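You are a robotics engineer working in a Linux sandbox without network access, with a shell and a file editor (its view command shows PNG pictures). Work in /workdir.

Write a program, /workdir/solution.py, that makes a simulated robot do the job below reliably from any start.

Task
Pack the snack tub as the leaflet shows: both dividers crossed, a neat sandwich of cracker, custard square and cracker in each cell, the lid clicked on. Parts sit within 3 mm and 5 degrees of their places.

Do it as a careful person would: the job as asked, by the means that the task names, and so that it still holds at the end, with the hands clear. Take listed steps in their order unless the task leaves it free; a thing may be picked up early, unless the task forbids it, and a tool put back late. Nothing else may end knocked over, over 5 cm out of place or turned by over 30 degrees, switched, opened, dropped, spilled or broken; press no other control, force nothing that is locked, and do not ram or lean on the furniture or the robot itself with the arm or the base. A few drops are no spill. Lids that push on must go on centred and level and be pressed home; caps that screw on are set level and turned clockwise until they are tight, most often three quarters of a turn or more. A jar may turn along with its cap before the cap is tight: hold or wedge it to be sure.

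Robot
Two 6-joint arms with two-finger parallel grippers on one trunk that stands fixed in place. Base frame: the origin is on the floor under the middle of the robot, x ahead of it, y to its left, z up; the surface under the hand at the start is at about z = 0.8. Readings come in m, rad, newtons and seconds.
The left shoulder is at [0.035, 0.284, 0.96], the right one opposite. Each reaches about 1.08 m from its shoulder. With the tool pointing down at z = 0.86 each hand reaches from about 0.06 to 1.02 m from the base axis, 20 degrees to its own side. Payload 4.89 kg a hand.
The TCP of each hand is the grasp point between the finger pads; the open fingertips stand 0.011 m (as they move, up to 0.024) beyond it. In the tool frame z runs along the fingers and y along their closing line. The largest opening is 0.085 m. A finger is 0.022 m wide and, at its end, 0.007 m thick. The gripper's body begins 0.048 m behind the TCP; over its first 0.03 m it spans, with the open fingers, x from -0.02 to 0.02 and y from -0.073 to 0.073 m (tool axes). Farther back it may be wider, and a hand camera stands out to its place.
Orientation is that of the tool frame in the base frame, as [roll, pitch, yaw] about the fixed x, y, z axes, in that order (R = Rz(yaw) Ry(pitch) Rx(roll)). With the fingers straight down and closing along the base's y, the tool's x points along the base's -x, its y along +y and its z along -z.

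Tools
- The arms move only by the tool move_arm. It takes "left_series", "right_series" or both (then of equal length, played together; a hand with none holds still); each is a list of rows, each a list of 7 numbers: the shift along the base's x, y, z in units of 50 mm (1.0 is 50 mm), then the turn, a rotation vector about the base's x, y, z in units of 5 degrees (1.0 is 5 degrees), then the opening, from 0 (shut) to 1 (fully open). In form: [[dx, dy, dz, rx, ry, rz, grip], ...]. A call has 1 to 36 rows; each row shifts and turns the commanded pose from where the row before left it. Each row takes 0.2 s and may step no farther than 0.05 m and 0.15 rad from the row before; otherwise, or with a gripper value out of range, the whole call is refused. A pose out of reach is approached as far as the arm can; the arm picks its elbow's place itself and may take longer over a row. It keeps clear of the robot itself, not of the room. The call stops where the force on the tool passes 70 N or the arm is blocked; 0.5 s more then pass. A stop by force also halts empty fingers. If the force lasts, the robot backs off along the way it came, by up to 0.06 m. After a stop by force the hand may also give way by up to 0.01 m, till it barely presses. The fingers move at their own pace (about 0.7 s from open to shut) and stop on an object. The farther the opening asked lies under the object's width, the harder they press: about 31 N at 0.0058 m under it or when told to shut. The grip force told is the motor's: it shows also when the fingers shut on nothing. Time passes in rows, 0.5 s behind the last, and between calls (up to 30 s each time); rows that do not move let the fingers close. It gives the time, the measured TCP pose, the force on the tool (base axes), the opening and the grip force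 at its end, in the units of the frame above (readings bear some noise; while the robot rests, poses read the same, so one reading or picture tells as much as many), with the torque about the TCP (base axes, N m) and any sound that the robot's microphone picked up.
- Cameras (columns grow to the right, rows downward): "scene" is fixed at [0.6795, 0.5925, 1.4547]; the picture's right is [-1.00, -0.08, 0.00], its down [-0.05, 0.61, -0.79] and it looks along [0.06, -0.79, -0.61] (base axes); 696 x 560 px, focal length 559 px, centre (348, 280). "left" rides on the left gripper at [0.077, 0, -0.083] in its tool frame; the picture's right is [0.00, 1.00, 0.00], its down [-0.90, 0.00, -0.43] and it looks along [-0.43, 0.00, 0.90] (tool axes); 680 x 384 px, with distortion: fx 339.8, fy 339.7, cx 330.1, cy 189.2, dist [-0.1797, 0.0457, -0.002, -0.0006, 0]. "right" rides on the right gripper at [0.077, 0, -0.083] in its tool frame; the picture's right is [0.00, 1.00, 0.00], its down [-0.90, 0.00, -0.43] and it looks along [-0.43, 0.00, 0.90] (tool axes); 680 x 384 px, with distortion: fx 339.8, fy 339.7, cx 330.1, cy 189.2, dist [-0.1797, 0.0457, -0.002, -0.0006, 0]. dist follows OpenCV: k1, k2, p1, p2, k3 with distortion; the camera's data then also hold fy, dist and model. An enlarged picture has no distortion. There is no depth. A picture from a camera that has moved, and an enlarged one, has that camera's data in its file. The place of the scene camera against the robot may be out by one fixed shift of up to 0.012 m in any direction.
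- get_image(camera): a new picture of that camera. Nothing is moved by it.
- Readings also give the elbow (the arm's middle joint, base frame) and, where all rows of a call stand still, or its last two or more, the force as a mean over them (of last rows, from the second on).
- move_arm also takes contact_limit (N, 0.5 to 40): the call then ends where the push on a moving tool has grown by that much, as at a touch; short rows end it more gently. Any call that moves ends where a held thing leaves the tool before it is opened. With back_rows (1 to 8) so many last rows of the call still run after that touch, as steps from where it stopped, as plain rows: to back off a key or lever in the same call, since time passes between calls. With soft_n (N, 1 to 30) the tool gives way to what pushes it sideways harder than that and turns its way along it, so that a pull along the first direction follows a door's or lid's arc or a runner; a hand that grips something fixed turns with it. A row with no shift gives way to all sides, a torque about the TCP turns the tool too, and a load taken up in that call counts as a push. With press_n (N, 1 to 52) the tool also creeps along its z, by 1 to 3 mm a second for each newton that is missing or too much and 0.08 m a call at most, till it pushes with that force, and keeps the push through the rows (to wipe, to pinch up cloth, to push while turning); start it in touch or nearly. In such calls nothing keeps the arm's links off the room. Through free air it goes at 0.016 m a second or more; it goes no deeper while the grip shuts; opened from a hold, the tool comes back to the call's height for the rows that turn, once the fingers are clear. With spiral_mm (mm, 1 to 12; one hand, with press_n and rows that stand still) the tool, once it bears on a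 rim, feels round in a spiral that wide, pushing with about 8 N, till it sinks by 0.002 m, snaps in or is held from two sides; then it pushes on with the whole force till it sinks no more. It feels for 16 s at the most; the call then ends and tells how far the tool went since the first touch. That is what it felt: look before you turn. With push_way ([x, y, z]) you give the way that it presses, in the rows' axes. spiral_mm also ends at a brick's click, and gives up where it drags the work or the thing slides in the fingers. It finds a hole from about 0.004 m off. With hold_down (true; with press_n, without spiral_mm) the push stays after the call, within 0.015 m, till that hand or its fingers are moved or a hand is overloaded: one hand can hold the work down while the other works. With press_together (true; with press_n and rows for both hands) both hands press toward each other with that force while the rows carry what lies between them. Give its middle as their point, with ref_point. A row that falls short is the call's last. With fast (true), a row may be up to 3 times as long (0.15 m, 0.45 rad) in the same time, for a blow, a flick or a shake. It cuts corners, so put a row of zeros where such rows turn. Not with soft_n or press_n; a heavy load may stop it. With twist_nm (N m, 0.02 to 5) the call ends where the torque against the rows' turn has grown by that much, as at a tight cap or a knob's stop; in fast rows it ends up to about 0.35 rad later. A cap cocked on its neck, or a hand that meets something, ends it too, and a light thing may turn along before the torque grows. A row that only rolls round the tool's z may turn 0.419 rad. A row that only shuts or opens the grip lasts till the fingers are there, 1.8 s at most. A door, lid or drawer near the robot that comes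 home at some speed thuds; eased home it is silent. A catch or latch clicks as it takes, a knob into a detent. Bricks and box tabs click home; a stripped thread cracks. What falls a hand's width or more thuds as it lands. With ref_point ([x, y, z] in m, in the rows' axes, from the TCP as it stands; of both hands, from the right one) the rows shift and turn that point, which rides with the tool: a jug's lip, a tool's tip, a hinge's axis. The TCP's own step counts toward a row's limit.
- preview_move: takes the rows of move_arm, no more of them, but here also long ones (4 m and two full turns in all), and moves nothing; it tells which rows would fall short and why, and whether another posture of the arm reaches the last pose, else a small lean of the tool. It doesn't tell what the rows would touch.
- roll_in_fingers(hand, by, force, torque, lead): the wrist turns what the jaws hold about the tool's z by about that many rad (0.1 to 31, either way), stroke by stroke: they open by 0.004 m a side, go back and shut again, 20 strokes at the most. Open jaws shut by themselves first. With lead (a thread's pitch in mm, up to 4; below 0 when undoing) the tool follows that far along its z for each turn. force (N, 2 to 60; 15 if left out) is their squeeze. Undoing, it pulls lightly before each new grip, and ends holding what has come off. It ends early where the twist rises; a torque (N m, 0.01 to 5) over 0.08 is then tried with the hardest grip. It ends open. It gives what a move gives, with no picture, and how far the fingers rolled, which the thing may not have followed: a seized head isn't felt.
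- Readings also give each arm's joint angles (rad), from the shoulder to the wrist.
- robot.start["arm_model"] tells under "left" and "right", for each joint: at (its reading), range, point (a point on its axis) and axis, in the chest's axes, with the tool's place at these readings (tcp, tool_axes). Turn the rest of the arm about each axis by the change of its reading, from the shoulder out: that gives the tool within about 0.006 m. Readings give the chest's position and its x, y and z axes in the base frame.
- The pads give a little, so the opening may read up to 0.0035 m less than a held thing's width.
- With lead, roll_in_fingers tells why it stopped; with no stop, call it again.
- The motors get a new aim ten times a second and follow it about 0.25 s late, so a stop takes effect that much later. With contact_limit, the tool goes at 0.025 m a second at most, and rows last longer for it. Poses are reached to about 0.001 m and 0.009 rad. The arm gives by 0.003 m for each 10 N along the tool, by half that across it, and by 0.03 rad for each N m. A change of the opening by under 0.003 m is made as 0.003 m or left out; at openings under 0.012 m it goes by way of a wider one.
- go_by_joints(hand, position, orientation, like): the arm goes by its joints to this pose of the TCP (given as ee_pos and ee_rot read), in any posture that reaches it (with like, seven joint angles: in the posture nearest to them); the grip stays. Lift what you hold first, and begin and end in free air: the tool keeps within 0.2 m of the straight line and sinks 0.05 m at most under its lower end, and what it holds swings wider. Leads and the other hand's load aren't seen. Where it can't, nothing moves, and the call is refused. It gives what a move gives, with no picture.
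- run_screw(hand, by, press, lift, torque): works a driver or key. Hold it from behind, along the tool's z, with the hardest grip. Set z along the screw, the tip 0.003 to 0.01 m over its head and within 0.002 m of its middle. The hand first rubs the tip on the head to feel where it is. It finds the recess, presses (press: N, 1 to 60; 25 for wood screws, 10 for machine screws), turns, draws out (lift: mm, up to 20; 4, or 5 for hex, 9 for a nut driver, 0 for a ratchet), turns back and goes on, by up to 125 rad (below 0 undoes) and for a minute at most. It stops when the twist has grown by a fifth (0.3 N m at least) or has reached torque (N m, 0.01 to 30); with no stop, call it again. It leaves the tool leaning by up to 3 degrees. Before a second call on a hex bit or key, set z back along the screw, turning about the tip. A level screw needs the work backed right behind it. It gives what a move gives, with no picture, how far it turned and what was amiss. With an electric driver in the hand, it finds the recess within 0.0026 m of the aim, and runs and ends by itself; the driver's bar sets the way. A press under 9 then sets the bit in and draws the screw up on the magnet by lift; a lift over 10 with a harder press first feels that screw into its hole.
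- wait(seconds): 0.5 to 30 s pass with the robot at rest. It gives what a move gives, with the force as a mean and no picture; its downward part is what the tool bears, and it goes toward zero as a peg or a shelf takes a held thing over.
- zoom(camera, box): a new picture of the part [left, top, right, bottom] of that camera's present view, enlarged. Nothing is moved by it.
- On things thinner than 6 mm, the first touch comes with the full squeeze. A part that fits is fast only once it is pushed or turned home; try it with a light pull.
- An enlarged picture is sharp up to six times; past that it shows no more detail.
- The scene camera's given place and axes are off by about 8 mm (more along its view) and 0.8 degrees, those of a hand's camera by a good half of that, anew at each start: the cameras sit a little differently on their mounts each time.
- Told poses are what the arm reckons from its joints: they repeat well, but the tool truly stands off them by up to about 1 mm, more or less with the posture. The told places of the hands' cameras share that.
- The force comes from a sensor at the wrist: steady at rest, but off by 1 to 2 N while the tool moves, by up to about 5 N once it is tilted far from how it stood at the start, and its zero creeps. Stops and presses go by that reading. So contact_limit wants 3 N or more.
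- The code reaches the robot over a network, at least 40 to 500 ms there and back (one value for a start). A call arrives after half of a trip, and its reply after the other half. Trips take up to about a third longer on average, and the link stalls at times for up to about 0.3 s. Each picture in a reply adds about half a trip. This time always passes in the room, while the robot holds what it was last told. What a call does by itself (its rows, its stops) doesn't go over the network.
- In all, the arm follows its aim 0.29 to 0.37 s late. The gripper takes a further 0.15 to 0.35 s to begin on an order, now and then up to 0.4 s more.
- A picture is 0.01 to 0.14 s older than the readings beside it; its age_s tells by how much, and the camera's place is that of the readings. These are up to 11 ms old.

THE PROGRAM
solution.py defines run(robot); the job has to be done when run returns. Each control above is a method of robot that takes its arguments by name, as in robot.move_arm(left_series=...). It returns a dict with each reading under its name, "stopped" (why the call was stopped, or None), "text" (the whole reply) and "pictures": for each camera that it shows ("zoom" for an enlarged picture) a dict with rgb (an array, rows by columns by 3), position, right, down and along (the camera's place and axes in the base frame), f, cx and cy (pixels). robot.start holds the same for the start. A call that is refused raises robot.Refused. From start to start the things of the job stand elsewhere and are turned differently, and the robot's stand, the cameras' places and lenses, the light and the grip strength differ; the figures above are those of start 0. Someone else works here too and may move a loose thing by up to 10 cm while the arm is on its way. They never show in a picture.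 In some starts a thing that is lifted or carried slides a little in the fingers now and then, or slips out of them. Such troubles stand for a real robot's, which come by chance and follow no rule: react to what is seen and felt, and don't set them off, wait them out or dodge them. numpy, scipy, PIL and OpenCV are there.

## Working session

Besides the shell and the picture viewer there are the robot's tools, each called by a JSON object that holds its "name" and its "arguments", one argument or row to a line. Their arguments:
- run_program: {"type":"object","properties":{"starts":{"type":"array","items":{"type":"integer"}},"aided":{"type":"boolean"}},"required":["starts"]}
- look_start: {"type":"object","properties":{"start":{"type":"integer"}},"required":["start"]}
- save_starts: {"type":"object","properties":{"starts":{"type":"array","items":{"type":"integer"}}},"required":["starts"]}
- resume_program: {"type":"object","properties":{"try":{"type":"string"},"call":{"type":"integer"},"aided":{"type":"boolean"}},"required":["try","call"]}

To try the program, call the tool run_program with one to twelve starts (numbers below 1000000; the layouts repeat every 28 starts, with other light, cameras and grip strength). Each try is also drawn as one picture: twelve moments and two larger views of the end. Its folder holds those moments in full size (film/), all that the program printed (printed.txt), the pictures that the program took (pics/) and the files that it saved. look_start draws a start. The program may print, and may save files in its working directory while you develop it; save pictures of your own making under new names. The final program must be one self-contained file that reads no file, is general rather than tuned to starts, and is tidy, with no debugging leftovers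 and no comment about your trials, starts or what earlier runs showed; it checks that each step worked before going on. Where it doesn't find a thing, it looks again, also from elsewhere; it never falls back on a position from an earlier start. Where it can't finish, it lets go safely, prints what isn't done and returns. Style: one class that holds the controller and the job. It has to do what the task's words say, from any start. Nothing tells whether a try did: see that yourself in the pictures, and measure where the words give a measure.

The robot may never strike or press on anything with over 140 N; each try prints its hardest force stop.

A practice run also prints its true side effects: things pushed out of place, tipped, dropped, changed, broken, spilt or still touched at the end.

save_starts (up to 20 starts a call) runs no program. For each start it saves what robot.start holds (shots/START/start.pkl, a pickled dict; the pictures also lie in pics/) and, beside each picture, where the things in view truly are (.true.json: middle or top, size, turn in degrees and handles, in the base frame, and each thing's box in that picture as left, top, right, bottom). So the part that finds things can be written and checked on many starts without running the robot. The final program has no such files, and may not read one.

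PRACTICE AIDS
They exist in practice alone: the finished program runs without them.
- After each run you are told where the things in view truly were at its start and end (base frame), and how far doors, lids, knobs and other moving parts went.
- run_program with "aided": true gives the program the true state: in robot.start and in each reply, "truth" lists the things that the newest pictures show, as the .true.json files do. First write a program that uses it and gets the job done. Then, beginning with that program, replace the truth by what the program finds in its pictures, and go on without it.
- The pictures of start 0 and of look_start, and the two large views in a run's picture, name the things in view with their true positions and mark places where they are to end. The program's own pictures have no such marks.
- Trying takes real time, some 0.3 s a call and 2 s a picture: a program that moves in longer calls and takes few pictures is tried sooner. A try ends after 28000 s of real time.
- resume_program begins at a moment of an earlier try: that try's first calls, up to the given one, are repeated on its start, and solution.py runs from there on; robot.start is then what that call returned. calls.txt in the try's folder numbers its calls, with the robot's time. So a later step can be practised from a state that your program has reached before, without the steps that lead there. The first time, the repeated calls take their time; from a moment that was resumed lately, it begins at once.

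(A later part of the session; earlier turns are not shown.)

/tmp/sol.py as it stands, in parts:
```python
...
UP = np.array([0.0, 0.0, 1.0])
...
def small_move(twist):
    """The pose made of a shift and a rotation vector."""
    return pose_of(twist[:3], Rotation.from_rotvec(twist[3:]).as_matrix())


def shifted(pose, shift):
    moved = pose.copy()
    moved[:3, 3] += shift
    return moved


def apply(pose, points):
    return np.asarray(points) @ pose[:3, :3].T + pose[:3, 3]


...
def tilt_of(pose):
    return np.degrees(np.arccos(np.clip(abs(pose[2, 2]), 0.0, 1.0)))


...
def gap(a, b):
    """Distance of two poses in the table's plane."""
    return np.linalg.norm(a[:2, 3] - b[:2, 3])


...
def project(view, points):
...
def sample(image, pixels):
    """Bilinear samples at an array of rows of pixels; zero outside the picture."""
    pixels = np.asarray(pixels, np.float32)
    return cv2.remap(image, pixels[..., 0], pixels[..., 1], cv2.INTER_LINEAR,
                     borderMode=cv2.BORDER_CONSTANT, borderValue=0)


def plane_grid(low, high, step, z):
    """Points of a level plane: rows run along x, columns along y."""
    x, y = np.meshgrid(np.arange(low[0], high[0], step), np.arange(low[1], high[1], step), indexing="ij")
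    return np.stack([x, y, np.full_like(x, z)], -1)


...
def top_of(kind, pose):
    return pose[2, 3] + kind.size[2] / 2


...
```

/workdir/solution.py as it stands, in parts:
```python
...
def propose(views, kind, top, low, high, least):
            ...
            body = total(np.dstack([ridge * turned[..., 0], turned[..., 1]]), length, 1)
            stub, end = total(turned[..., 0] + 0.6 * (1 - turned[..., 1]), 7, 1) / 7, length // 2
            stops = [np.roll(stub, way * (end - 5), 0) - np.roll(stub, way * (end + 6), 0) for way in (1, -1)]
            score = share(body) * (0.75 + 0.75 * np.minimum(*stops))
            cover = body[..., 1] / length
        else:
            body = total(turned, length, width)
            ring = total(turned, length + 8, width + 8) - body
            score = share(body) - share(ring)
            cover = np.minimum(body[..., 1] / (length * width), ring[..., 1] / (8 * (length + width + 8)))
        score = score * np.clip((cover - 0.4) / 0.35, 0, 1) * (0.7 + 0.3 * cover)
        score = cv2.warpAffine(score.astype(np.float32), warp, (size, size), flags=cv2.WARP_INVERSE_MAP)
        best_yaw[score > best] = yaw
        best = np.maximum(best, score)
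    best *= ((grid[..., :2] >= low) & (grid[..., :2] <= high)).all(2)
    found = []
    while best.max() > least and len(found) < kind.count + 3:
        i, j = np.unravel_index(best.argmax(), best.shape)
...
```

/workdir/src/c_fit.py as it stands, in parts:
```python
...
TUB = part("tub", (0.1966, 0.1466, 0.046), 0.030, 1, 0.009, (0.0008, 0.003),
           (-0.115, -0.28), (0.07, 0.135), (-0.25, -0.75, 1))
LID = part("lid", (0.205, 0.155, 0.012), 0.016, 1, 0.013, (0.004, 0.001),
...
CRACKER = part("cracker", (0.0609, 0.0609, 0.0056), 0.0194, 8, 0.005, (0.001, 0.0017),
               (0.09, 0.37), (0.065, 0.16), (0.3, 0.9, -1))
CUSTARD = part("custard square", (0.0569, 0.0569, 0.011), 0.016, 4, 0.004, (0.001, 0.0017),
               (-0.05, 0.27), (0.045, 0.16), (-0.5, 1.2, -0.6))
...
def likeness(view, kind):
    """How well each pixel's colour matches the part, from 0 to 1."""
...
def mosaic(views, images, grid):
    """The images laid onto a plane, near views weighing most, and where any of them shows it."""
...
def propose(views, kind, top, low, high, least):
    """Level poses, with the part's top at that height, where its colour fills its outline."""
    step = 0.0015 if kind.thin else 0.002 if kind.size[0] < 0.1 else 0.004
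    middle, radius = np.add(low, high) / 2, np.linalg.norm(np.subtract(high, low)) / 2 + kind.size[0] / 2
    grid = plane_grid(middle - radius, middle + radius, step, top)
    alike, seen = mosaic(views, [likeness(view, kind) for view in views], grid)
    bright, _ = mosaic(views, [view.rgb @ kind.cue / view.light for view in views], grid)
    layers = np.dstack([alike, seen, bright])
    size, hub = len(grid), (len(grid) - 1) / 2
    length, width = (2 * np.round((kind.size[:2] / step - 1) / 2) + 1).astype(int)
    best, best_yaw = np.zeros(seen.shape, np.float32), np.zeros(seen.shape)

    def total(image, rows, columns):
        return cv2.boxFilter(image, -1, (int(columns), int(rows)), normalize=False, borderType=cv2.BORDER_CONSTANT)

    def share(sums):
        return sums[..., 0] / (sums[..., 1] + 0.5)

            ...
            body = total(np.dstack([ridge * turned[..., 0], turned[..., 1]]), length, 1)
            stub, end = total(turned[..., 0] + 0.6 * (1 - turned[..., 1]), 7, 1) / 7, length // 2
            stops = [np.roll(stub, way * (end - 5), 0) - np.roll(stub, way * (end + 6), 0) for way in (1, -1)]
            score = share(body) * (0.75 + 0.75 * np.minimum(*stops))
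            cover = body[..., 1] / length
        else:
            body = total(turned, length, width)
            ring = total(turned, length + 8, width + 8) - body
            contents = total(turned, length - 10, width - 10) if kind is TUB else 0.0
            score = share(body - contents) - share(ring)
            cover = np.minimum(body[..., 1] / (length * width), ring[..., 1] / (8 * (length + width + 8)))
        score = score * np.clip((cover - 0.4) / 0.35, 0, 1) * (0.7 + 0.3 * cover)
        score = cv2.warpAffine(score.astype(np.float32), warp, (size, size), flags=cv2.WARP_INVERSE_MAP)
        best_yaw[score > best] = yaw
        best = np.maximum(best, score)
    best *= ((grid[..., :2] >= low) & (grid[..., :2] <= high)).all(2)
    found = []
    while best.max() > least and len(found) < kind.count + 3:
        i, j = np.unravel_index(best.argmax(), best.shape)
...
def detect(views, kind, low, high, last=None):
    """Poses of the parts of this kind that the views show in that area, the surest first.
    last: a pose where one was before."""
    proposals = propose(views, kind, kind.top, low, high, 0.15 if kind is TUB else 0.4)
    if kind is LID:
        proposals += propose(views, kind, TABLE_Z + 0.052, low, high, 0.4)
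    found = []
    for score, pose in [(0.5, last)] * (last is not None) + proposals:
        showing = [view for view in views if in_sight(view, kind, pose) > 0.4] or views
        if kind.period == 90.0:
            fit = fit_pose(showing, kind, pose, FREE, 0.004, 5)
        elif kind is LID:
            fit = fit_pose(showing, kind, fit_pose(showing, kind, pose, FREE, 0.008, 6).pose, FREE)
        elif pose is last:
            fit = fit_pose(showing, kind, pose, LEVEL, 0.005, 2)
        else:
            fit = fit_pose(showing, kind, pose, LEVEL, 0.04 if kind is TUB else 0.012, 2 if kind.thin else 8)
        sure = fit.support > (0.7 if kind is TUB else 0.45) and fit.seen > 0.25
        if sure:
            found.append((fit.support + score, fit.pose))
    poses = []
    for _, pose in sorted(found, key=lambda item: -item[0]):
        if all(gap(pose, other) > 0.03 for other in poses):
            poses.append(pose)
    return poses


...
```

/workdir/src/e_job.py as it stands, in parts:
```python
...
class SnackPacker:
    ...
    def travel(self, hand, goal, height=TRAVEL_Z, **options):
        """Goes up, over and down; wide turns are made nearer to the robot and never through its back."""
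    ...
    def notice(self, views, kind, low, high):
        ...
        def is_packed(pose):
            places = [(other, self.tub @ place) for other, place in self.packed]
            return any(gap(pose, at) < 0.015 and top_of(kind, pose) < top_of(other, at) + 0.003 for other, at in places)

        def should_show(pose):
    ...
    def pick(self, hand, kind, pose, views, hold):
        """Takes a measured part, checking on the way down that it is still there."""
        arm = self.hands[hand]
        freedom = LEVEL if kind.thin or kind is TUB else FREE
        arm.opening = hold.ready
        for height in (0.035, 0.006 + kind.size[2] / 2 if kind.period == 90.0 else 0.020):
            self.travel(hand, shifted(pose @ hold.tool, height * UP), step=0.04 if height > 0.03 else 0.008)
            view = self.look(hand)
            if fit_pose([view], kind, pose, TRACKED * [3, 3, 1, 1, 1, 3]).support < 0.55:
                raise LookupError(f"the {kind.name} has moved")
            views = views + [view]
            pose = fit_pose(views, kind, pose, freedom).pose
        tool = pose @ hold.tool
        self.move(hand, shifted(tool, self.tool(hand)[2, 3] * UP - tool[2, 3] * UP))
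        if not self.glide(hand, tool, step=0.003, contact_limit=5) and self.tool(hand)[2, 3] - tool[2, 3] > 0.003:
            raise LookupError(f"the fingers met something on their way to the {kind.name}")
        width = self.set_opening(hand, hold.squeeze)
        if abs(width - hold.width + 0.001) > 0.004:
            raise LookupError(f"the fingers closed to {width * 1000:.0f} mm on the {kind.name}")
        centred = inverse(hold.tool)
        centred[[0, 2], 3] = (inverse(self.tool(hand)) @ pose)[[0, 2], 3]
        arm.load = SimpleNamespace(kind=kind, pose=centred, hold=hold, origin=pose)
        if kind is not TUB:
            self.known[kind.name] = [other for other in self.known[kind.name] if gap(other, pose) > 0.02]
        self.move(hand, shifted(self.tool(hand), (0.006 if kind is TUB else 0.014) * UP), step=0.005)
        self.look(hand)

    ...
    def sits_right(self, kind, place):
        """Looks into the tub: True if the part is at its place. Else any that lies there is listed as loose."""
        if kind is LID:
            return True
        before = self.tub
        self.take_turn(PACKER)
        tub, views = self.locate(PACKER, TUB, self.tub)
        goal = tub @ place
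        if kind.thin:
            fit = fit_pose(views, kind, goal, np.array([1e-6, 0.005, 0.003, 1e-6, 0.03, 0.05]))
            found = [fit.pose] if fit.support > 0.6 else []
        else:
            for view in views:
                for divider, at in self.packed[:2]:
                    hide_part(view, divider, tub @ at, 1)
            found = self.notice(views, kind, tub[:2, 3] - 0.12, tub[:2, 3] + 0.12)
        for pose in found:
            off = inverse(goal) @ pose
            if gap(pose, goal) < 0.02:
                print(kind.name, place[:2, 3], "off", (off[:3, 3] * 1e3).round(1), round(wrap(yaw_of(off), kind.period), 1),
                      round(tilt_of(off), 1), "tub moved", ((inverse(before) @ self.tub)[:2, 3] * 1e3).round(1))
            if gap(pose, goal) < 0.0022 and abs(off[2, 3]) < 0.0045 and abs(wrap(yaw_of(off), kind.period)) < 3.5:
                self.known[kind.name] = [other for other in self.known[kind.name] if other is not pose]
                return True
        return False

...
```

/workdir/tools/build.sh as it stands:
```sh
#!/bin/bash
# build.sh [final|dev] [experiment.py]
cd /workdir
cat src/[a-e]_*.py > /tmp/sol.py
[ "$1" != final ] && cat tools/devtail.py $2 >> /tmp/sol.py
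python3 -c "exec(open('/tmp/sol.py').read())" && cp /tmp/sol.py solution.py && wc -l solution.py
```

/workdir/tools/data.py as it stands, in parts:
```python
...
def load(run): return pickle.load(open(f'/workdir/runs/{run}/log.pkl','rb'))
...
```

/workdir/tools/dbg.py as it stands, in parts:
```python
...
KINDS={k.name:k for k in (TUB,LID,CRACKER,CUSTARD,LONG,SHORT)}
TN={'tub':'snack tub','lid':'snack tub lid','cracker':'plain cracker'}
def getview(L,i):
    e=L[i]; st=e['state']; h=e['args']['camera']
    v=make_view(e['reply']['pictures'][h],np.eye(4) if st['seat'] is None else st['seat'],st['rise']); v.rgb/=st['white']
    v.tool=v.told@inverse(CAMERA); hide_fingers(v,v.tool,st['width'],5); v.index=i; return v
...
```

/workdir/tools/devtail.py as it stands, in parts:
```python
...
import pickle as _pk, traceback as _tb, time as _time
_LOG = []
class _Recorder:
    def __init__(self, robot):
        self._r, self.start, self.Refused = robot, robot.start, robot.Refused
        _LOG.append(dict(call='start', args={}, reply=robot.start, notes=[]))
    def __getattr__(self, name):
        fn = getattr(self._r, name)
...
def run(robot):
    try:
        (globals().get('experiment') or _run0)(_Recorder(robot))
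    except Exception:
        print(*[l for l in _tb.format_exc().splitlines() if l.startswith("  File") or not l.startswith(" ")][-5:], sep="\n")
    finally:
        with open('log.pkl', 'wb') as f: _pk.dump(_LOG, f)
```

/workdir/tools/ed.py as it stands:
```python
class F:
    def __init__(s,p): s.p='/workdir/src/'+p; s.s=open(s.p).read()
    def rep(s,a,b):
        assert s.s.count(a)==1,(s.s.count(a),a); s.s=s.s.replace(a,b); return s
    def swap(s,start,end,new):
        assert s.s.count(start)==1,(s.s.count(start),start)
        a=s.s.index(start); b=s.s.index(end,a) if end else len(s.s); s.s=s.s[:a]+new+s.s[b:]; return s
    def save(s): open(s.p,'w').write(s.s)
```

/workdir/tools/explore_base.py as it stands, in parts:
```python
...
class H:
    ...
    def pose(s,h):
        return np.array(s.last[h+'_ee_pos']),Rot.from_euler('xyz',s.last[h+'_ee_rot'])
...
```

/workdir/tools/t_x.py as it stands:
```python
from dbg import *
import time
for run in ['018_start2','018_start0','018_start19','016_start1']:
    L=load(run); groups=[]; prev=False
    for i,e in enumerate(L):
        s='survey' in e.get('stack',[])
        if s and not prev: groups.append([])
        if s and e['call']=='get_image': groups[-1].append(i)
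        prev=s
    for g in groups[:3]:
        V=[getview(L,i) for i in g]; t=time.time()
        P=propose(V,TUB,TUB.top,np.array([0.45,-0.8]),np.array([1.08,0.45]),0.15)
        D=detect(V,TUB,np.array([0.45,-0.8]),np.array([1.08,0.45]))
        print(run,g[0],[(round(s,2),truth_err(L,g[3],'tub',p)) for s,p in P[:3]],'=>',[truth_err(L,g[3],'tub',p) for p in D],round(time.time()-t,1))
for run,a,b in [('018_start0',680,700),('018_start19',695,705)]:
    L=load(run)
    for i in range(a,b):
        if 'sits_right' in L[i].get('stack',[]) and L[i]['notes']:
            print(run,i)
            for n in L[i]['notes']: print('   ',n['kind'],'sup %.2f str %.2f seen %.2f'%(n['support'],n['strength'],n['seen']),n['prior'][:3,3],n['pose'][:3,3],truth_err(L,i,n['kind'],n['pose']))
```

```bash
cd /workdir/tools; python3 - <<'E'
from ed import F
f=F('c_fit.py').rep("(-0.115, -0.28), (0.07, 0.135)","(-0.105, -0.25), (0.06, 0.10)")
f.rep('''            contents = total(turned, length - 10, width - 10) if kind is TUB else 0.0
            score = share(body - contents) - share(ring)
''','''            score = share(body) - share(ring)
''')
f.rep('''    alike, seen = mosaic(views, [likeness(view, kind) for view in views], grid)
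''','''    contents = (CRACKER, CUSTARD) if kind is TUB else ()
    alike, seen = mosaic(views, [likeness(view, kind) + sum(0.5 * likeness(view, food) for food in contents)
                                 for view in views], grid)
''').save()
E
sed -i '/^for run,a,b/,$d' t_x.py; python3 t_x.py
cat > t_z.py <<'E'
from dbg import *
def level_top(views,kind,pose):
    """texture stereo"""
    half=kind.size/2-0.005
    def unlike(x,blur):
        moved=pose@small_move(np.array([0,0,x[0]*1e-3,x[1]*0.03,x[2]*0.03,0]))
        spots=apply(moved,plane_grid(-half,half,0.001,kind.size[2]/2))
        ps=[]
        for v in views:
            px=project(v,spots); g=np.log(sample(v.rgb,px)[...,1:].sum(2)+8)
            d=(cv2.GaussianBlur(g,(0,0),blur)-cv2.GaussianBlur(g,(0,0),4*blur))*cv2.erode((sample(v.clear,px)>0.99).astype(np.uint8),np.ones((7,7)))
            ps.append(d.ravel()/(np.linalg.norm(d)+1e-9))
        return ps[0]-ps[1]
    zs=np.arange(-8,8.1,1.0); z=zs[np.argmin([np.linalg.norm(unlike([z,0,0],1.2)) for z in zs])]
    x=np.array([z,0,0.])
    for blur in (1.5,0.8):
        x=least_squares(unlike,x+20,args=(blur,),diff_step=0.01).x if 0 else least_squares(lambda y:unlike(y-20,blur),x+20,diff_step=0.01,max_nfev=8).x-20
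    return pose@small_move(np.array([0,0,x[0]*1e-3,x[1]*0.03,x[2]*0.03,0])),1-np.sum(unlike(x,0.8)**2)/2
if __name__=='__main__':
  import time
  R={}
  for run in ['018_start2','018_start0','018_start19','016_start1']:
    L=load(run)
    for i,e in enumerate(L):
        if 'sits_right' in e.get('stack',[]) and e['notes']:
            ns=[n for n in e['notes'] if n['kind'] in('cracker','custard square') and n['support']>0.5 and len(n['views'])==2]
            if not ns: continue
            V=[getview(L,j) for j in ns[0]['views']]
            for n in ns:
                k=KINDS[n['kind']]; T=[t for t in e['reply']['truth'] if t['name']==TN.get(k.name,k.name) and np.linalg.norm(np.array(t['centre'][:2])-n['pose'][:2,3])<0.01]
                if not T: continue
                t=max(T,key=lambda t:t['centre'][2]); t0=time.time()
                p,q=level_top(V,k,n['pose'])
                R.setdefault((k.name,round(t['centre'][2],2)),[]).append([(n['pose'][2,3]-t['centre'][2])*1e3,tilt_of(n['pose'])-t['tilt'],(p[2,3]-t['centre'][2])*1e3,tilt_of(p)-t['tilt'],q,time.time()-t0])
  for k,r in R.items():
    r=np.array(r); print(k,len(r),'\n mean',r.mean(0).round(2),'\n sd  ',r.std(0).round(2),'\n min ',r.min(0).round(2),'\n max ',r.max(0).round(2))
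E
python3 t_z.py
```

```text
018_start2 40 [(0.63, 'err [-18.2   4.8   0. ] y2 t0/0'), (0.22, 'err [-234.2  288.8    0. ] y2 t0/0'), (0.21, 'err [-234.2   76.8    0. ] y2 t0/0')] => ['err [1.2 0.4 0. ] y0 t0/0'] 1.3
018_start2 403 [(0.29, 'err [-12.2   2.8   0. ] y2 t0/0'), (0.22, 'err [-184.2  302.8    0. ] y-8 t0/0'), (0.16, 'err [   3.8 -677.2    0. ] y-78 t0/0')] => ['err [1.4 0.  0. ] y0 t0/0'] 1.2
018_start2 607 [(0.27, 'err [-11.2   1.8   0. ] y-2 t0/0'), (0.18, 'err [-183.2  297.8    0. ] y-7 t0/0'), (0.16, 'err [   4.8 -690.2    0. ] y-72 t0/0')] => ['err [0.6 0.5 0. ] y0 t0/0'] 1.1
018_start0 40 [(0.66, 'err [-7.2 -4.2  0. ] y4 t0/0'), (0.21, 'err [-203.2  287.8    0. ] y-1 t0/0'), (0.18, 'err [-203.2    3.8    0. ] y89 t0/0')] => ['err [ 1.4 -0.5  0. ] y0 t0/0'] 1.2
018_start0 253 [(0.55, 'err [-15.2  -6.2   0. ] y-1 t0/0'), (0.21, 'err [-203.2  289.8    0. ] y-1 t0/0'), (0.18, 'err [ 184.8 -422.2    0. ] y54 t0/0')] => ['err [1.  0.2 0. ] y-0 t0/0'] 1.1
018_start0 712 [(0.26, 'err [ 0.8 -5.2  0. ] y-0 t0/0'), (0.16, 'err [ 184.8 -261.2    0. ] y25 t0/0')] => ['err [ 1.4 -0.6 -0. ] y0 t0/0'] 1.1
018_start19 40 [(0.6, 'err [-15.2   9.8   0. ] y0 t0/0'), (0.21, 'err [-215.2   57.8    0. ] y-90 t0/0'), (0.21, 'err [-219.2  265.8    0. ] y-90 t0/0')] => ['err [0.1 0.4 0. ] y0 t0/0'] 1.1
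018_start19 710 [(0.2, 'err [-12.2  -6.2   0. ] y0 t0/0'), (0.19, 'err [207.8 -66.2   0. ] y80 t0/0'), (0.15, 'err [  31.8 -582.2    0. ] y-80 t0/0')] => ['err [0.7 0.4 0. ] y1 t0/0'] 1.1
016_start1 40 [(0.72, 'err [-11.2  -0.2   0. ] y1 t0/0'), (0.21, 'err [ 228.8 -684.2    0. ] y21 t0/0'), (0.21, 'err [236.8 -92.2   0. ] y-4 t0/0')] => ['err [-0.5  0.4 -0. ] y-0 t0/0'] 1.1
016_start1 724 [(0.25, 'err [-7.2  2.8  0. ] y1 t0/0'), (0.21, 'err [ 248.8 -669.2    0. ] y21 t0/0'), (0.21, 'err [ 260.8 -433.2    0. ] y-4 t0/0')] => ['err [-1.6 -0.4 -0. ] y-0 t0/0'] 1.1
('cracker', 0.81) 43 
 mean [-0.77  2.13 -0.09  1.51  0.93  0.04] 
 sd   [0.83 0.75 0.73 2.25 0.1  0.01] 
 min  [-2.15  0.39 -2.02  0.03  0.6   0.03] 
 max  [0.93 3.83 1.17 9.32 0.99 0.06]
('custard square', 0.81) 40 
 mean [-0.4   1.12  0.81  2.82  0.83  0.04] 
 sd   [0.58 0.81 1.73 2.29 0.07 0.  ] 
 min  [-1.87  0.13 -1.5   0.47  0.57  0.03] 
 max  [0.51 3.63 7.7  9.84 0.92 0.05]
('cracker', 0.82) 35 
 mean [-1.47  1.96 -0.34  0.86  0.98  0.04] 
 sd   [0.86 0.74 0.61 2.77 0.04 0.  ] 
 min  [-3.05  0.78 -1.25  0.02  0.75  0.03] 
 max  [ 0.17  3.52  1.93 16.97  0.99  0.05]
('cracker', 0.84) 1 
 mean [-1.43  0.92 -0.9   0.2   0.99  0.03] 
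 sd   [0. 0. 0. 0. 0. 0.] 
 min  [-1.43  0.92 -0.9   0.2   0.99  0.03] 
 max  [-1.43  0.92 -0.9   0.2   0.99  0.03]
```

```bash
cd /workdir/tools; python3 - <<'E'
from ed import F
F('c_fit.py').rep("0.15 if kind is TUB else 0.4","0.1 if kind is TUB else 0.4").save()
f=F('e_job.py')
f.rep('''            places = [(other, self.tub @ place) for other, place in self.packed]
            return any(gap(pose, at) < 0.015 and top_of(kind, pose) < top_of(other, at) + 0.003 for other, at in places)
''','''            places = [self.tub @ place for other, place in self.packed if other is kind]
            return any(gap(pose, at) < 0.015 and pose[2, 3] < at[2, 3] + 0.0025 for at in places)
''')
f.rep("abs(off[2, 3]) < 0.0045 and","-0.0045 < (pose - goal)[2, 3] < 0.0025 and")
f.rep('''            self.travel(hand, shifted(pose @ hold.tool, height * UP), step=0.04 if height > 0.03 else 0.008)
''','''            care = {} if height > 0.03 else dict(step=0.005, contact_limit=4)
            self.travel(hand, shifted(pose @ hold.tool, height * UP), **care)
''')
f.save()
s=open('devtail.py').read()
s=s.replace("_LOG = []\n","""_LOG = []
_print0, _OUT = print, []
def print(*a, **k):
    line = ' '.join(map(str, a)); _OUT.append('%d %s' % (len(_LOG) - 1, line))
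    if line[:1].isupper() or line.startswith('  File') or globals().get('LOUD'): _print0(len(_LOG) - 1, line.replace('the commanded pose is now the measured one', '')[:150])
""")
s=s.replace("""        print(*[l for l in _tb.format_exc().splitlines() if l.startswith("  File") or not l.startswith(" ")][-5:], sep="\\n")""","""        _print0(*[l for l in _tb.format_exc().splitlines() if l.startswith("  File") or not l.startswith(" ")][-3:], sep="\\n")""")
s=s.replace("        with open('log.pkl'","        open('out.txt', 'w').write('\\n'.join(_OUT) + '\\n')\n        with open('log.pkl'")
open('devtail.py','w').write(s)
E
./build.sh dev; du -sh ../runs; df -h /workdir | tail -1
```

```text
1353 solution.py
2.1G	../runs
/dev/vda        252G  3.6G   78G   5% /
```

{"name": "run_program", "arguments": {
  "starts": [3,5,8,10,13,14,22,25],
  "aided": true
}}

```text
start 3: the program ran to its end; ended at 85 s after 51 calls; force stops 0; side effects: none; picture: runs/019_start3/film.png
truly, at the start (base frame, m): snack tub middle [0.935, -0.117, 0.823], turned -87.0 degrees; long divider middle [0.953, -0.359, 0.823], turned -99.0 degrees; short divider middle [0.898, -0.35, 0.823], turned -99.0 degrees; plain cracker middle [0.685, 0.2, 0.817], turned -84.0 degrees; plain cracker middle [0.754, 0.205, 0.817], turned -84.0 degrees; custard square middle [0.778, -0.199, 0.813], turned 149.0 degrees; plain cracker middle [0.691, 0.11, 0.817], turned -87.0 degrees; plain cracker middle [0.761, 0.115, 0.817], turned -88.0 degrees; custard square middle [0.689, -0.338, 0.813], turned 27.0 degrees; plain cracker middle [0.697, 0.021, 0.817], turned -86.0 degrees; plain cracker middle [0.767, 0.025, 0.817], turned -88.0 degrees; custard square middle [0.674,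 -0.194, 0.813], turned -176.0 degrees; plain cracker middle [0.704, -0.069, 0.817], turned -83.0 degrees; plain cracker middle [0.773, -0.064, 0.817], turned -85.0 degrees; custard square middle [0.812, -0.494, 0.805], turned -142.0 degrees; snack tub lid middle [0.919, 0.136, 0.814], turned -84.0 degrees
truly, at the end (base frame, m): snack tub middle [0.935, -0.117, 0.823], turned -87.0 degrees; long divider middle [0.953, -0.359, 0.823], turned -99.0 degrees; short divider middle [0.898, -0.35, 0.823], turned -99.0 degrees; plain cracker middle [0.754, 0.205, 0.817], turned -84.0 degrees; custard square middle [0.778, -0.199, 0.813], turned 149.0 degrees; plain cracker middle [0.761, 0.115, 0.817], turned -88.0 degrees; custard square middle [0.689, -0.338, 0.813], turned 27.0 degrees; plain cracker middle [0.697, 0.021, 0.817], turned -86.0 degrees; plain cracker middle [0.767, 0.025, 0.817], turned -88.0 degrees; custard square middle [0.674, -0.194, 0.813], turned -176.0 degrees; plain cracker middle [0.704, -0.069, 0.817], turned -83.0 degrees; plain cracker middle [0.773, -0.064, 0.817], turned -85.0 degrees; custard square middle [0.812, -0.494, 0.805], turned -142.0 degrees; snack tub lid middle [0.919, 0.136, 0.814], turned -84.0 degrees; custard board middle [0.738, -0.28, 0.804], turned -90.0 degrees; divider holder middle [0.925, -0.354, 0.808], turned -99.0 degrees
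  File "solution.py", line 866, in survey
  File "solution.py", line 938, in tub
LookupError: the tub is not in sight

start 5: the program ran to its end; ended at 1511 s after 811 calls; force stops 0; side effects: none; picture: runs/019_start5/film.png
truly, at the start (base frame, m): snack tub middle [0.935, -0.221, 0.823], turned -101.0 degrees; long divider middle [0.958, -0.507, 0.823], turned -124.0 degrees; short divider middle [0.911, -0.475, 0.823], turned -124.0 degrees; plain cracker middle [0.703, 0.121, 0.817], turned -93.0 degrees; plain cracker middle [0.772, 0.116, 0.817], turned -93.0 degrees; custard square middle [0.694, -0.434, 0.813], turned 137.0 degrees; plain cracker middle [0.696, 0.031, 0.817], turned -95.0 degrees; plain cracker middle [0.766, 0.026, 0.817], turned -96.0 degrees; custard square middle [0.778, -0.43, 0.813], turned -84.0 degrees; plain cracker middle [0.689, -0.058, 0.817], turned -95.0 degrees; plain cracker middle [0.759, -0.064, 0.817], turned -96.0 degrees; custard square middle [0.786, -0.354, 0.813], turned 7.0 degrees; plain cracker middle [0.683, -0.148, 0.817], turned -92.0 degrees; plain cracker middle [0.753, -0.153, 0.817], turned -93.0 degrees; custard square middle [0.792, -0.551, 0.805], turned 136.0 degrees; snack tub lid middle [0.933, 0.034, 0.814], turned -105.0 degrees
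truly, at the end (base frame, m): snack tub middle [0.897, -0.231, 0.823], turned -81.0 degrees; long divider middle [0.896, -0.23, 0.819], turned -81.0 degrees; short divider middle [0.896, -0.23, 0.819], turned 9.0 degrees; plain cracker middle [0.854, -0.188, 0.823], turned -171.0 degrees; plain cracker middle [0.854, -0.188, 0.807], turned -81.0 degrees; plain cracker middle [0.869, -0.284, 0.823], turned -171.0 degrees; custard square middle [0.869, -0.284, 0.815], turned -171.0 degrees; plain cracker middle [0.868, -0.285, 0.807], turned -81.0 degrees; custard square middle [0.854, -0.189, 0.815], turned 98.0 degrees; snack tub lid middle [0.897, -0.231, 0.852], turned -82.0 degrees; custard board middle [0.739, -0.388, 0.804], turned -84.0 degrees
192 Looking again: the arm was stopped: stopped in row 4 (right hand): the held thing left the tool; .

start 8: the program ran to its end; ended at 1720 s after 869 calls; force stops 0; side effects: none; picture: runs/019_start8/film.png
truly, at the start (base frame, m): snack tub middle [0.875, -0.057, 0.823], turned -81.0 degrees; long divider middle [0.893, -0.33, 0.823], turned -80.0 degrees; short divider middle [0.837, -0.339, 0.823], turned -80.0 degrees; plain cracker middle [0.65, 0.267, 0.817], turned -90.0 degrees; plain cracker middle [0.72, 0.265, 0.817], turned -90.0 degrees; custard square middle [0.714, -0.188, 0.813], turned -93.0 degrees; plain cracker middle [0.648, 0.177, 0.817], turned -92.0 degrees; plain cracker middle [0.718, 0.175, 0.817], turned -94.0 degrees; custard square middle [0.69, -0.283, 0.813], turned 7.0 degrees; plain cracker middle [0.646, 0.087, 0.817], turned -92.0 degrees; plain cracker middle [0.716, 0.085, 0.817], turned -94.0 degrees; custard square middle [0.646, -0.184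, 0.813], turned -96.0 degrees; plain cracker middle [0.644, -0.003, 0.817], turned -89.0 degrees; plain cracker middle [0.714, -0.005, 0.817], turned -91.0 degrees; custard square middle [0.732, -0.446, 0.805], turned 51.0 degrees; snack tub lid middle [0.855, 0.203, 0.814], turned -93.0 degrees
truly, at the end (base frame, m): snack tub middle [0.845, -0.094, 0.823], turned -80.0 degrees; short divider middle [0.845, -0.094, 0.819], turned 10.0 degrees; plain cracker middle [0.802, -0.054, 0.823], turned -169.0 degrees; plain cracker middle [0.82, -0.149, 0.823], turned -170.0 degrees; custard square middle [0.818, -0.15, 0.815], turned 10.0 degrees; plain cracker middle [0.802, -0.054, 0.807], turned -170.0 degrees; custard square middle [0.802, -0.053, 0.815], turned 10.0 degrees; snack tub lid middle [0.845, -0.094, 0.852], turned -80.0 degrees; custard board middle [0.678, -0.232, 0.804], turned -93.0 degrees; divider holder middle [0.865, -0.335, 0.808], turned -80.0 degrees; slatted trivet middle [0.682, 0.131, 0.807], turned -91.0 degrees; sandwich leaflet middle [1.127, 0.101, 0.924], turned -85.0 degrees; eggshell middle [1.142, -0.304, 0.874], turned -95.0 degrees; eggshell middle [1.127, -0.331, 0.882], turned -58.0 degrees; used tissue middle [1.183, -0.257, 0.865], its own corners [[1.148, -0.291, 0.867], [1.21, -0.283, 0.863], [1.189, -0.213, 0.858], [1.17, -0.224, 0.866]], 89% lying open; eggshell middle [1.149, -0.326, 0.864], turned -96.0 degrees
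543 Looking again: the custard square has moved.
602 Looking again: no custard square is in sight.

start 10: the program ran to its end; ended at 789 s after 385 calls; force stops 0; side effects: none; picture: runs/019_start10/film.png
truly, at the start (base frame, m): snack tub middle [0.892, -0.162, 0.823], turned -99.0 degrees; long divider middle [0.9, -0.416, 0.823], turned -70.0 degrees; short divider middle [0.848, -0.435, 0.823], turned -70.0 degrees; plain cracker middle [0.653, 0.175, 0.817], turned -88.0 degrees; plain cracker middle [0.723, 0.175, 0.817], turned -88.0 degrees; custard square middle [0.728, -0.18, 0.813], turned 123.0 degrees; plain cracker middle [0.653, 0.085, 0.817], turned -91.0 degrees; plain cracker middle [0.723, 0.085, 0.817], turned -92.0 degrees; custard square middle [0.623, -0.412, 0.81], turned -48.0 degrees; plain cracker middle [0.653, -0.005, 0.817], turned -90.0 degrees; plain cracker middle [0.723, -0.005, 0.817], turned -92.0 degrees; custard square middle [0.615, -0.241, 0.813], turned -104.0 degrees; plain cracker middle [0.653, -0.095, 0.817], turned -88.0 degrees; plain cracker middle [0.723, -0.095, 0.817], turned -89.0 degrees; custard square middle [0.734, -0.285, 0.813], turned -31.0 degrees; snack tub lid middle [0.921, 0.133, 0.814], turned -62.0 degrees
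truly, at the end (base frame, m): snack tub middle [0.845, -0.291, 0.823], turned -89.0 degrees; long divider middle [0.846, -0.291, 0.819], turned -89.0 degrees; short divider middle [0.847, -0.433, 0.846], turned -69.0 degrees; plain cracker middle [0.653, 0.175, 0.817], turned -88.0 degrees; plain cracker middle [0.723, 0.175, 0.817], turned -88.0 degrees; custard square middle [0.728, -0.18, 0.813], turned 123.0 degrees; plain cracker middle [0.653, 0.085, 0.817], turned -91.0 degrees; plain cracker middle [0.723, 0.085, 0.817], turned -92.0 degrees; custard square middle [0.623, -0.412, 0.81], turned -48.0 degrees; plain cracker middle [0.653, -0.005, 0.817], turned -90.0 degrees; plain cracker middle [0.723, -0.005, 0.817], turned -92.0 degrees; custard square middle [0.615, -0.241, 0.813], turned -104.0 degrees; plain cracker middle [0.653, -0.095, 0.817], turned -88.0 degrees; plain cracker middle [0.723, -0.095, 0.817], turned -89.0 degrees; custard square middle [0.732, -0.286, 0.813], turned -32.0 degrees; snack tub lid middle [0.921, 0.133, 0.814], turned -62.0 degrees
286 Looking again: the short divider doesn't go in.
309 Looking again: the tub is not in sight.
327 Looking again: the tub is not in sight.
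349 Looking again: no short divider is in sight.
367 Looking again: the tub is not in sight.
385 Looking again: the tub is not in sight.
  File "solution.py", line 1298, in run
  File "solution.py", line 1290, in pack
RuntimeError: the short divider could not be put in its place

start 13: the program ran to its end; ended at 1609 s after 797 calls; force stops 0; side effects: none; picture: runs/019_start13/film.png
truly, at the start (base frame, m): snack tub middle [0.936, -0.233, 0.823], turned -109.0 degrees; long divider middle [0.942, -0.503, 0.823], turned -107.0 degrees; short divider middle [0.888, -0.487, 0.823], turned -107.0 degrees; plain cracker middle [0.7, 0.062, 0.817], turned -86.0 degrees; plain cracker middle [0.77, 0.065, 0.817], turned -86.0 degrees; custard square middle [0.775, -0.352, 0.813], turned -92.0 degrees; plain cracker middle [0.704, -0.028, 0.817], turned -89.0 degrees; plain cracker middle [0.774, -0.025, 0.817], turned -90.0 degrees; custard square middle [0.79, -0.458, 0.813], turned -39.0 degrees; plain cracker middle [0.708, -0.118, 0.817], turned -88.0 degrees; plain cracker middle [0.778, -0.115, 0.817], turned -90.0 degrees; custard square middle [0.678, -0.313, 0.813], turned -66.0 degrees; plain cracker middle [0.712, -0.208, 0.817], turned -85.0 degrees; plain cracker middle [0.782, -0.205, 0.817], turned -87.0 degrees; custard square middle [0.671, -0.496, 0.813], turned -45.0 degrees; snack tub lid middle [0.938, 0.025, 0.814], turned -100.0 degrees
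truly, at the end (base frame, m): snack tub middle [0.902, -0.273, 0.823], turned -90.0 degrees; long divider middle [0.902, -0.273, 0.819], turned -90.0 degrees; short divider middle [0.902, -0.273, 0.819], turned 0.0 degrees; plain cracker middle [0.866, -0.322, 0.823], turned -90.0 degrees; plain cracker middle [0.865, -0.225, 0.823], turned -90.0 degrees; plain cracker middle [0.865, -0.225, 0.807], turned -90.0 degrees; custard square middle [0.867, -0.224, 0.815], turned -90.0 degrees; plain cracker middle [0.866, -0.322, 0.807], turned -90.0 degrees; plain cracker middle [0.938, -0.322, 0.823], turned 0.0 degrees; custard square middle [0.867, -0.321, 0.815], turned 0.0 degrees; plain cracker middle [0.938, -0.321, 0.807], turned -90.0 degrees; snack tub lid middle [0.902, -0.273, 0.852], turned -90.0 degrees; custard board middle [0.739, -0.397, 0.804], turned -92.0 degrees
185 Looking again: no long divider is in sight.

start 14: the program ran to its end; ended at 1337 s after 741 calls; force stops 0; side effects: none; picture: runs/019_start14/film.png
truly, at the start (base frame, m): snack tub middle [0.861, -0.228, 0.823], turned 166.0 degrees; long divider middle [0.868, -0.435, 0.823], turned -72.0 degrees; short divider middle [0.815, -0.453, 0.823], turned -72.0 degrees; plain cracker middle [0.612, 0.136, 0.817], turned -90.0 degrees; plain cracker middle [0.682, 0.134, 0.817], turned -90.0 degrees; custard square middle [0.676, -0.512, 0.805], turned -45.0 degrees; plain cracker middle [0.61, 0.046, 0.817], turned -92.0 degrees; plain cracker middle [0.68, 0.044, 0.817], turned -94.0 degrees; custard square middle [0.671, -0.351, 0.813], turned -89.0 degrees; plain cracker middle [0.608, -0.044, 0.817], turned -92.0 degrees; plain cracker middle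 [0.678, -0.046, 0.817], turned -94.0 degrees; custard square middle [0.637, -0.231, 0.813], turned -19.0 degrees; plain cracker middle [0.606, -0.134, 0.817], turned -89.0 degrees; plain cracker middle [0.676, -0.136, 0.817], turned -91.0 degrees; custard square middle [0.574, -0.464, 0.805], turned -117.0 degrees; snack tub lid middle [0.825, 0.081, 0.814], turned 94.0 degrees
truly, at the end (base frame, m): snack tub middle [0.858, -0.227, 0.823], turned 166.0 degrees; short divider middle [0.858, -0.227, 0.819], turned -104.0 degrees; plain cracker middle [0.896, -0.275, 0.823], turned -104.0 degrees; custard square middle [0.82, -0.181, 0.815], turned -104.0 degrees; plain cracker middle [0.896, -0.275, 0.807], turned -15.0 degrees; custard square middle [0.896, -0.275, 0.815], turned -104.0 degrees; plain cracker middle [0.915, -0.204, 0.807], turned -14.0 degrees; plain cracker middle [0.821, -0.18, 0.807], turned -104.0 degrees; snack tub lid middle [0.858, -0.227, 0.852], turned 166.0 degrees; custard board middle [0.636, -0.306, 0.804], turned -88.0 degrees

start 22: the program ran to its end; ended at 509 s after 276 calls; force stops 0; side effects: none; picture: runs/019_start22/film.png
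truly, at the start (base frame, m): snack tub middle [0.947, -0.182, 0.823], turned -124.0 degrees; long divider middle [0.959, -0.46, 0.823], turned -60.0 degrees; short divider middle [0.91, -0.488, 0.823], turned -60.0 degrees; plain cracker middle [0.691, 0.105, 0.817], turned -90.0 degrees; plain cracker middle [0.761, 0.103, 0.817], turned -90.0 degrees; custard square middle [0.773, -0.288, 0.813], turned -87.0 degrees; plain cracker middle [0.688, 0.016, 0.817], turned -93.0 degrees; plain cracker middle [0.758, 0.013, 0.817], turned -94.0 degrees; custard square middle [0.794, -0.542, 0.805], turned -162.0 degrees; plain cracker middle [0.686, -0.074, 0.817], turned -92.0 degrees; plain cracker middle [0.756, -0.077, 0.817], turned -94.0 degrees; custard square middle [0.678, -0.3, 0.813], turned 29.0 degrees; plain cracker middle [0.683, -0.164, 0.817], turned -89.0 degrees; plain cracker middle [0.753, -0.167, 0.817], turned -91.0 degrees; custard square middle [0.71, -0.383, 0.813], turned -89.0 degrees; snack tub lid middle [0.916, 0.08, 0.814], turned -109.0 degrees
truly, at the end (base frame, m): snack tub middle [0.958, -0.46, 0.839], turned -60.0 degrees; long divider middle [0.958, -0.46, 0.846], turned -61.0 degrees; short divider middle [0.998, -0.628, 0.815], turned -42.0 degrees; plain cracker middle [0.691, 0.105, 0.817], turned -90.0 degrees; plain cracker middle [0.761, 0.103, 0.817], turned -90.0 degrees; custard square middle [0.773, -0.288, 0.813], turned -87.0 degrees; plain cracker middle [0.688, 0.016, 0.817], turned -93.0 degrees; plain cracker middle [0.758, 0.013, 0.817], turned -94.0 degrees; custard square middle [0.794, -0.542, 0.805], turned -162.0 degrees; plain cracker middle [0.686, -0.074, 0.817], turned -92.0 degrees; plain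 cracker middle [0.756, -0.077, 0.817], turned -94.0 degrees; custard square middle [0.678, -0.3, 0.813], turned 29.0 degrees; plain cracker middle [0.683, -0.164, 0.817], turned -89.0 degrees; plain cracker middle [0.753, -0.167, 0.817], turned -91.0 degrees; custard square middle [0.71, -0.383, 0.813], turned -89.0 degrees; snack tub lid middle [0.916, 0.08, 0.814], turned -109.0 degrees
181 Looking again: the long divider doesn't go in.
204 Looking again: the tub is not in sight.
222 Looking again: the tub is not in sight.
240 Looking again: the tub is not in sight.
258 Looking again: the tub is not in sight.
276 Looking again: the tub is not in sight.
  File "solution.py", line 1298, in run
  File "solution.py", line 1290, in pack
RuntimeError: the long divider could not be put in its place

start 25: the program ran to its end; ended at 1423 s after 808 calls; force stops 0; side effects: none; picture: runs/019_start25/film.png
truly, at the start (base frame, m): snack tub middle [0.967, -0.089, 0.823], turned 25.0 degrees; long divider middle [0.978, -0.33, 0.823], turned -58.0 degrees; short divider middle [0.93, -0.359, 0.823], turned -58.0 degrees; plain cracker middle [0.712, 0.21, 0.817], turned -94.0 degrees; plain cracker middle [0.781, 0.203, 0.817], turned -94.0 degrees; custard square middle [0.776, -0.282, 0.813], turned -4.0 degrees; plain cracker middle [0.702, 0.121, 0.817], turned -97.0 degrees; plain cracker middle [0.772, 0.114, 0.817], turned -98.0 degrees; custard square middle [0.706, -0.375, 0.813], turned -104.0 degrees; plain cracker middle [0.693, 0.031, 0.817], turned -96.0 degrees; plain cracker middle [0.763, 0.024, 0.817], turned -98.0 degrees; custard square middle [0.807, -0.351, 0.813], turned 93.0 degrees; plain cracker middle [0.684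, -0.058, 0.817], turned -93.0 degrees; plain cracker middle [0.754, -0.066, 0.817], turned -95.0 degrees; custard square middle [0.683, -0.236, 0.813], turned 127.0 degrees; snack tub lid middle [0.922, 0.208, 0.814], turned -93.0 degrees
truly, at the end (base frame, m): snack tub middle [0.889, -0.145, 0.823], turned 95.0 degrees; short divider middle [0.889, -0.144, 0.819], turned 5.0 degrees; plain cracker middle [0.849, -0.099, 0.823], turned -175.0 degrees; plain cracker middle [0.858, -0.195, 0.823], turned -175.0 degrees; plain cracker middle [0.857, -0.196, 0.807], turned -85.0 degrees; plain cracker middle [0.849, -0.099, 0.807], turned -175.0 degrees; custard square middle [0.85, -0.099, 0.815], turned 95.0 degrees; custard square middle [0.858, -0.196, 0.815], turned -175.0 degrees; snack tub lid middle [0.889, -0.145, 0.852], turned -85.0 degrees
180 Looking again: no long divider is in sight.
```

```bash
cd /workdir/tools; ls ../runs | tail -9; python3 dbg.py 019_start3 fits 38 52 | cut -c1-140;  python3 dbg.py 019_start3 show 40 42 45 47 49 51
```

```text
018_start2
019_start10
019_start13
019_start14
019_start22
019_start25
019_start3
019_start5
019_start8
38 IMG calibrate/_look
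40 IMG scan/_look
42 IMG scan/_look
45 IMG scan/_look
47 IMG scan/_look
49 IMG scan/_look
51 IMG scan/_look
      detect tub sup 0.69 str 0.47 seen 0.90 g0.4 [ 0.9361 -0.1168  0.823 ] 92.67 err [1.1 0.2 0. ] y-0 t0/0
      detect tub sup 0.17 str 0.11 seen 0.56 g0.1 [ 0.6924 -0.0323  0.823 ] 92.49 err [-242.6   84.7    0. ] y-1 t0/0
      detect tub sup 0.28 str 0.18 seen 0.98 g0.0 [0.7249 0.1591 0.823 ] 93.90 err [-210.1  276.1   -0. ] y1 t0/0
```

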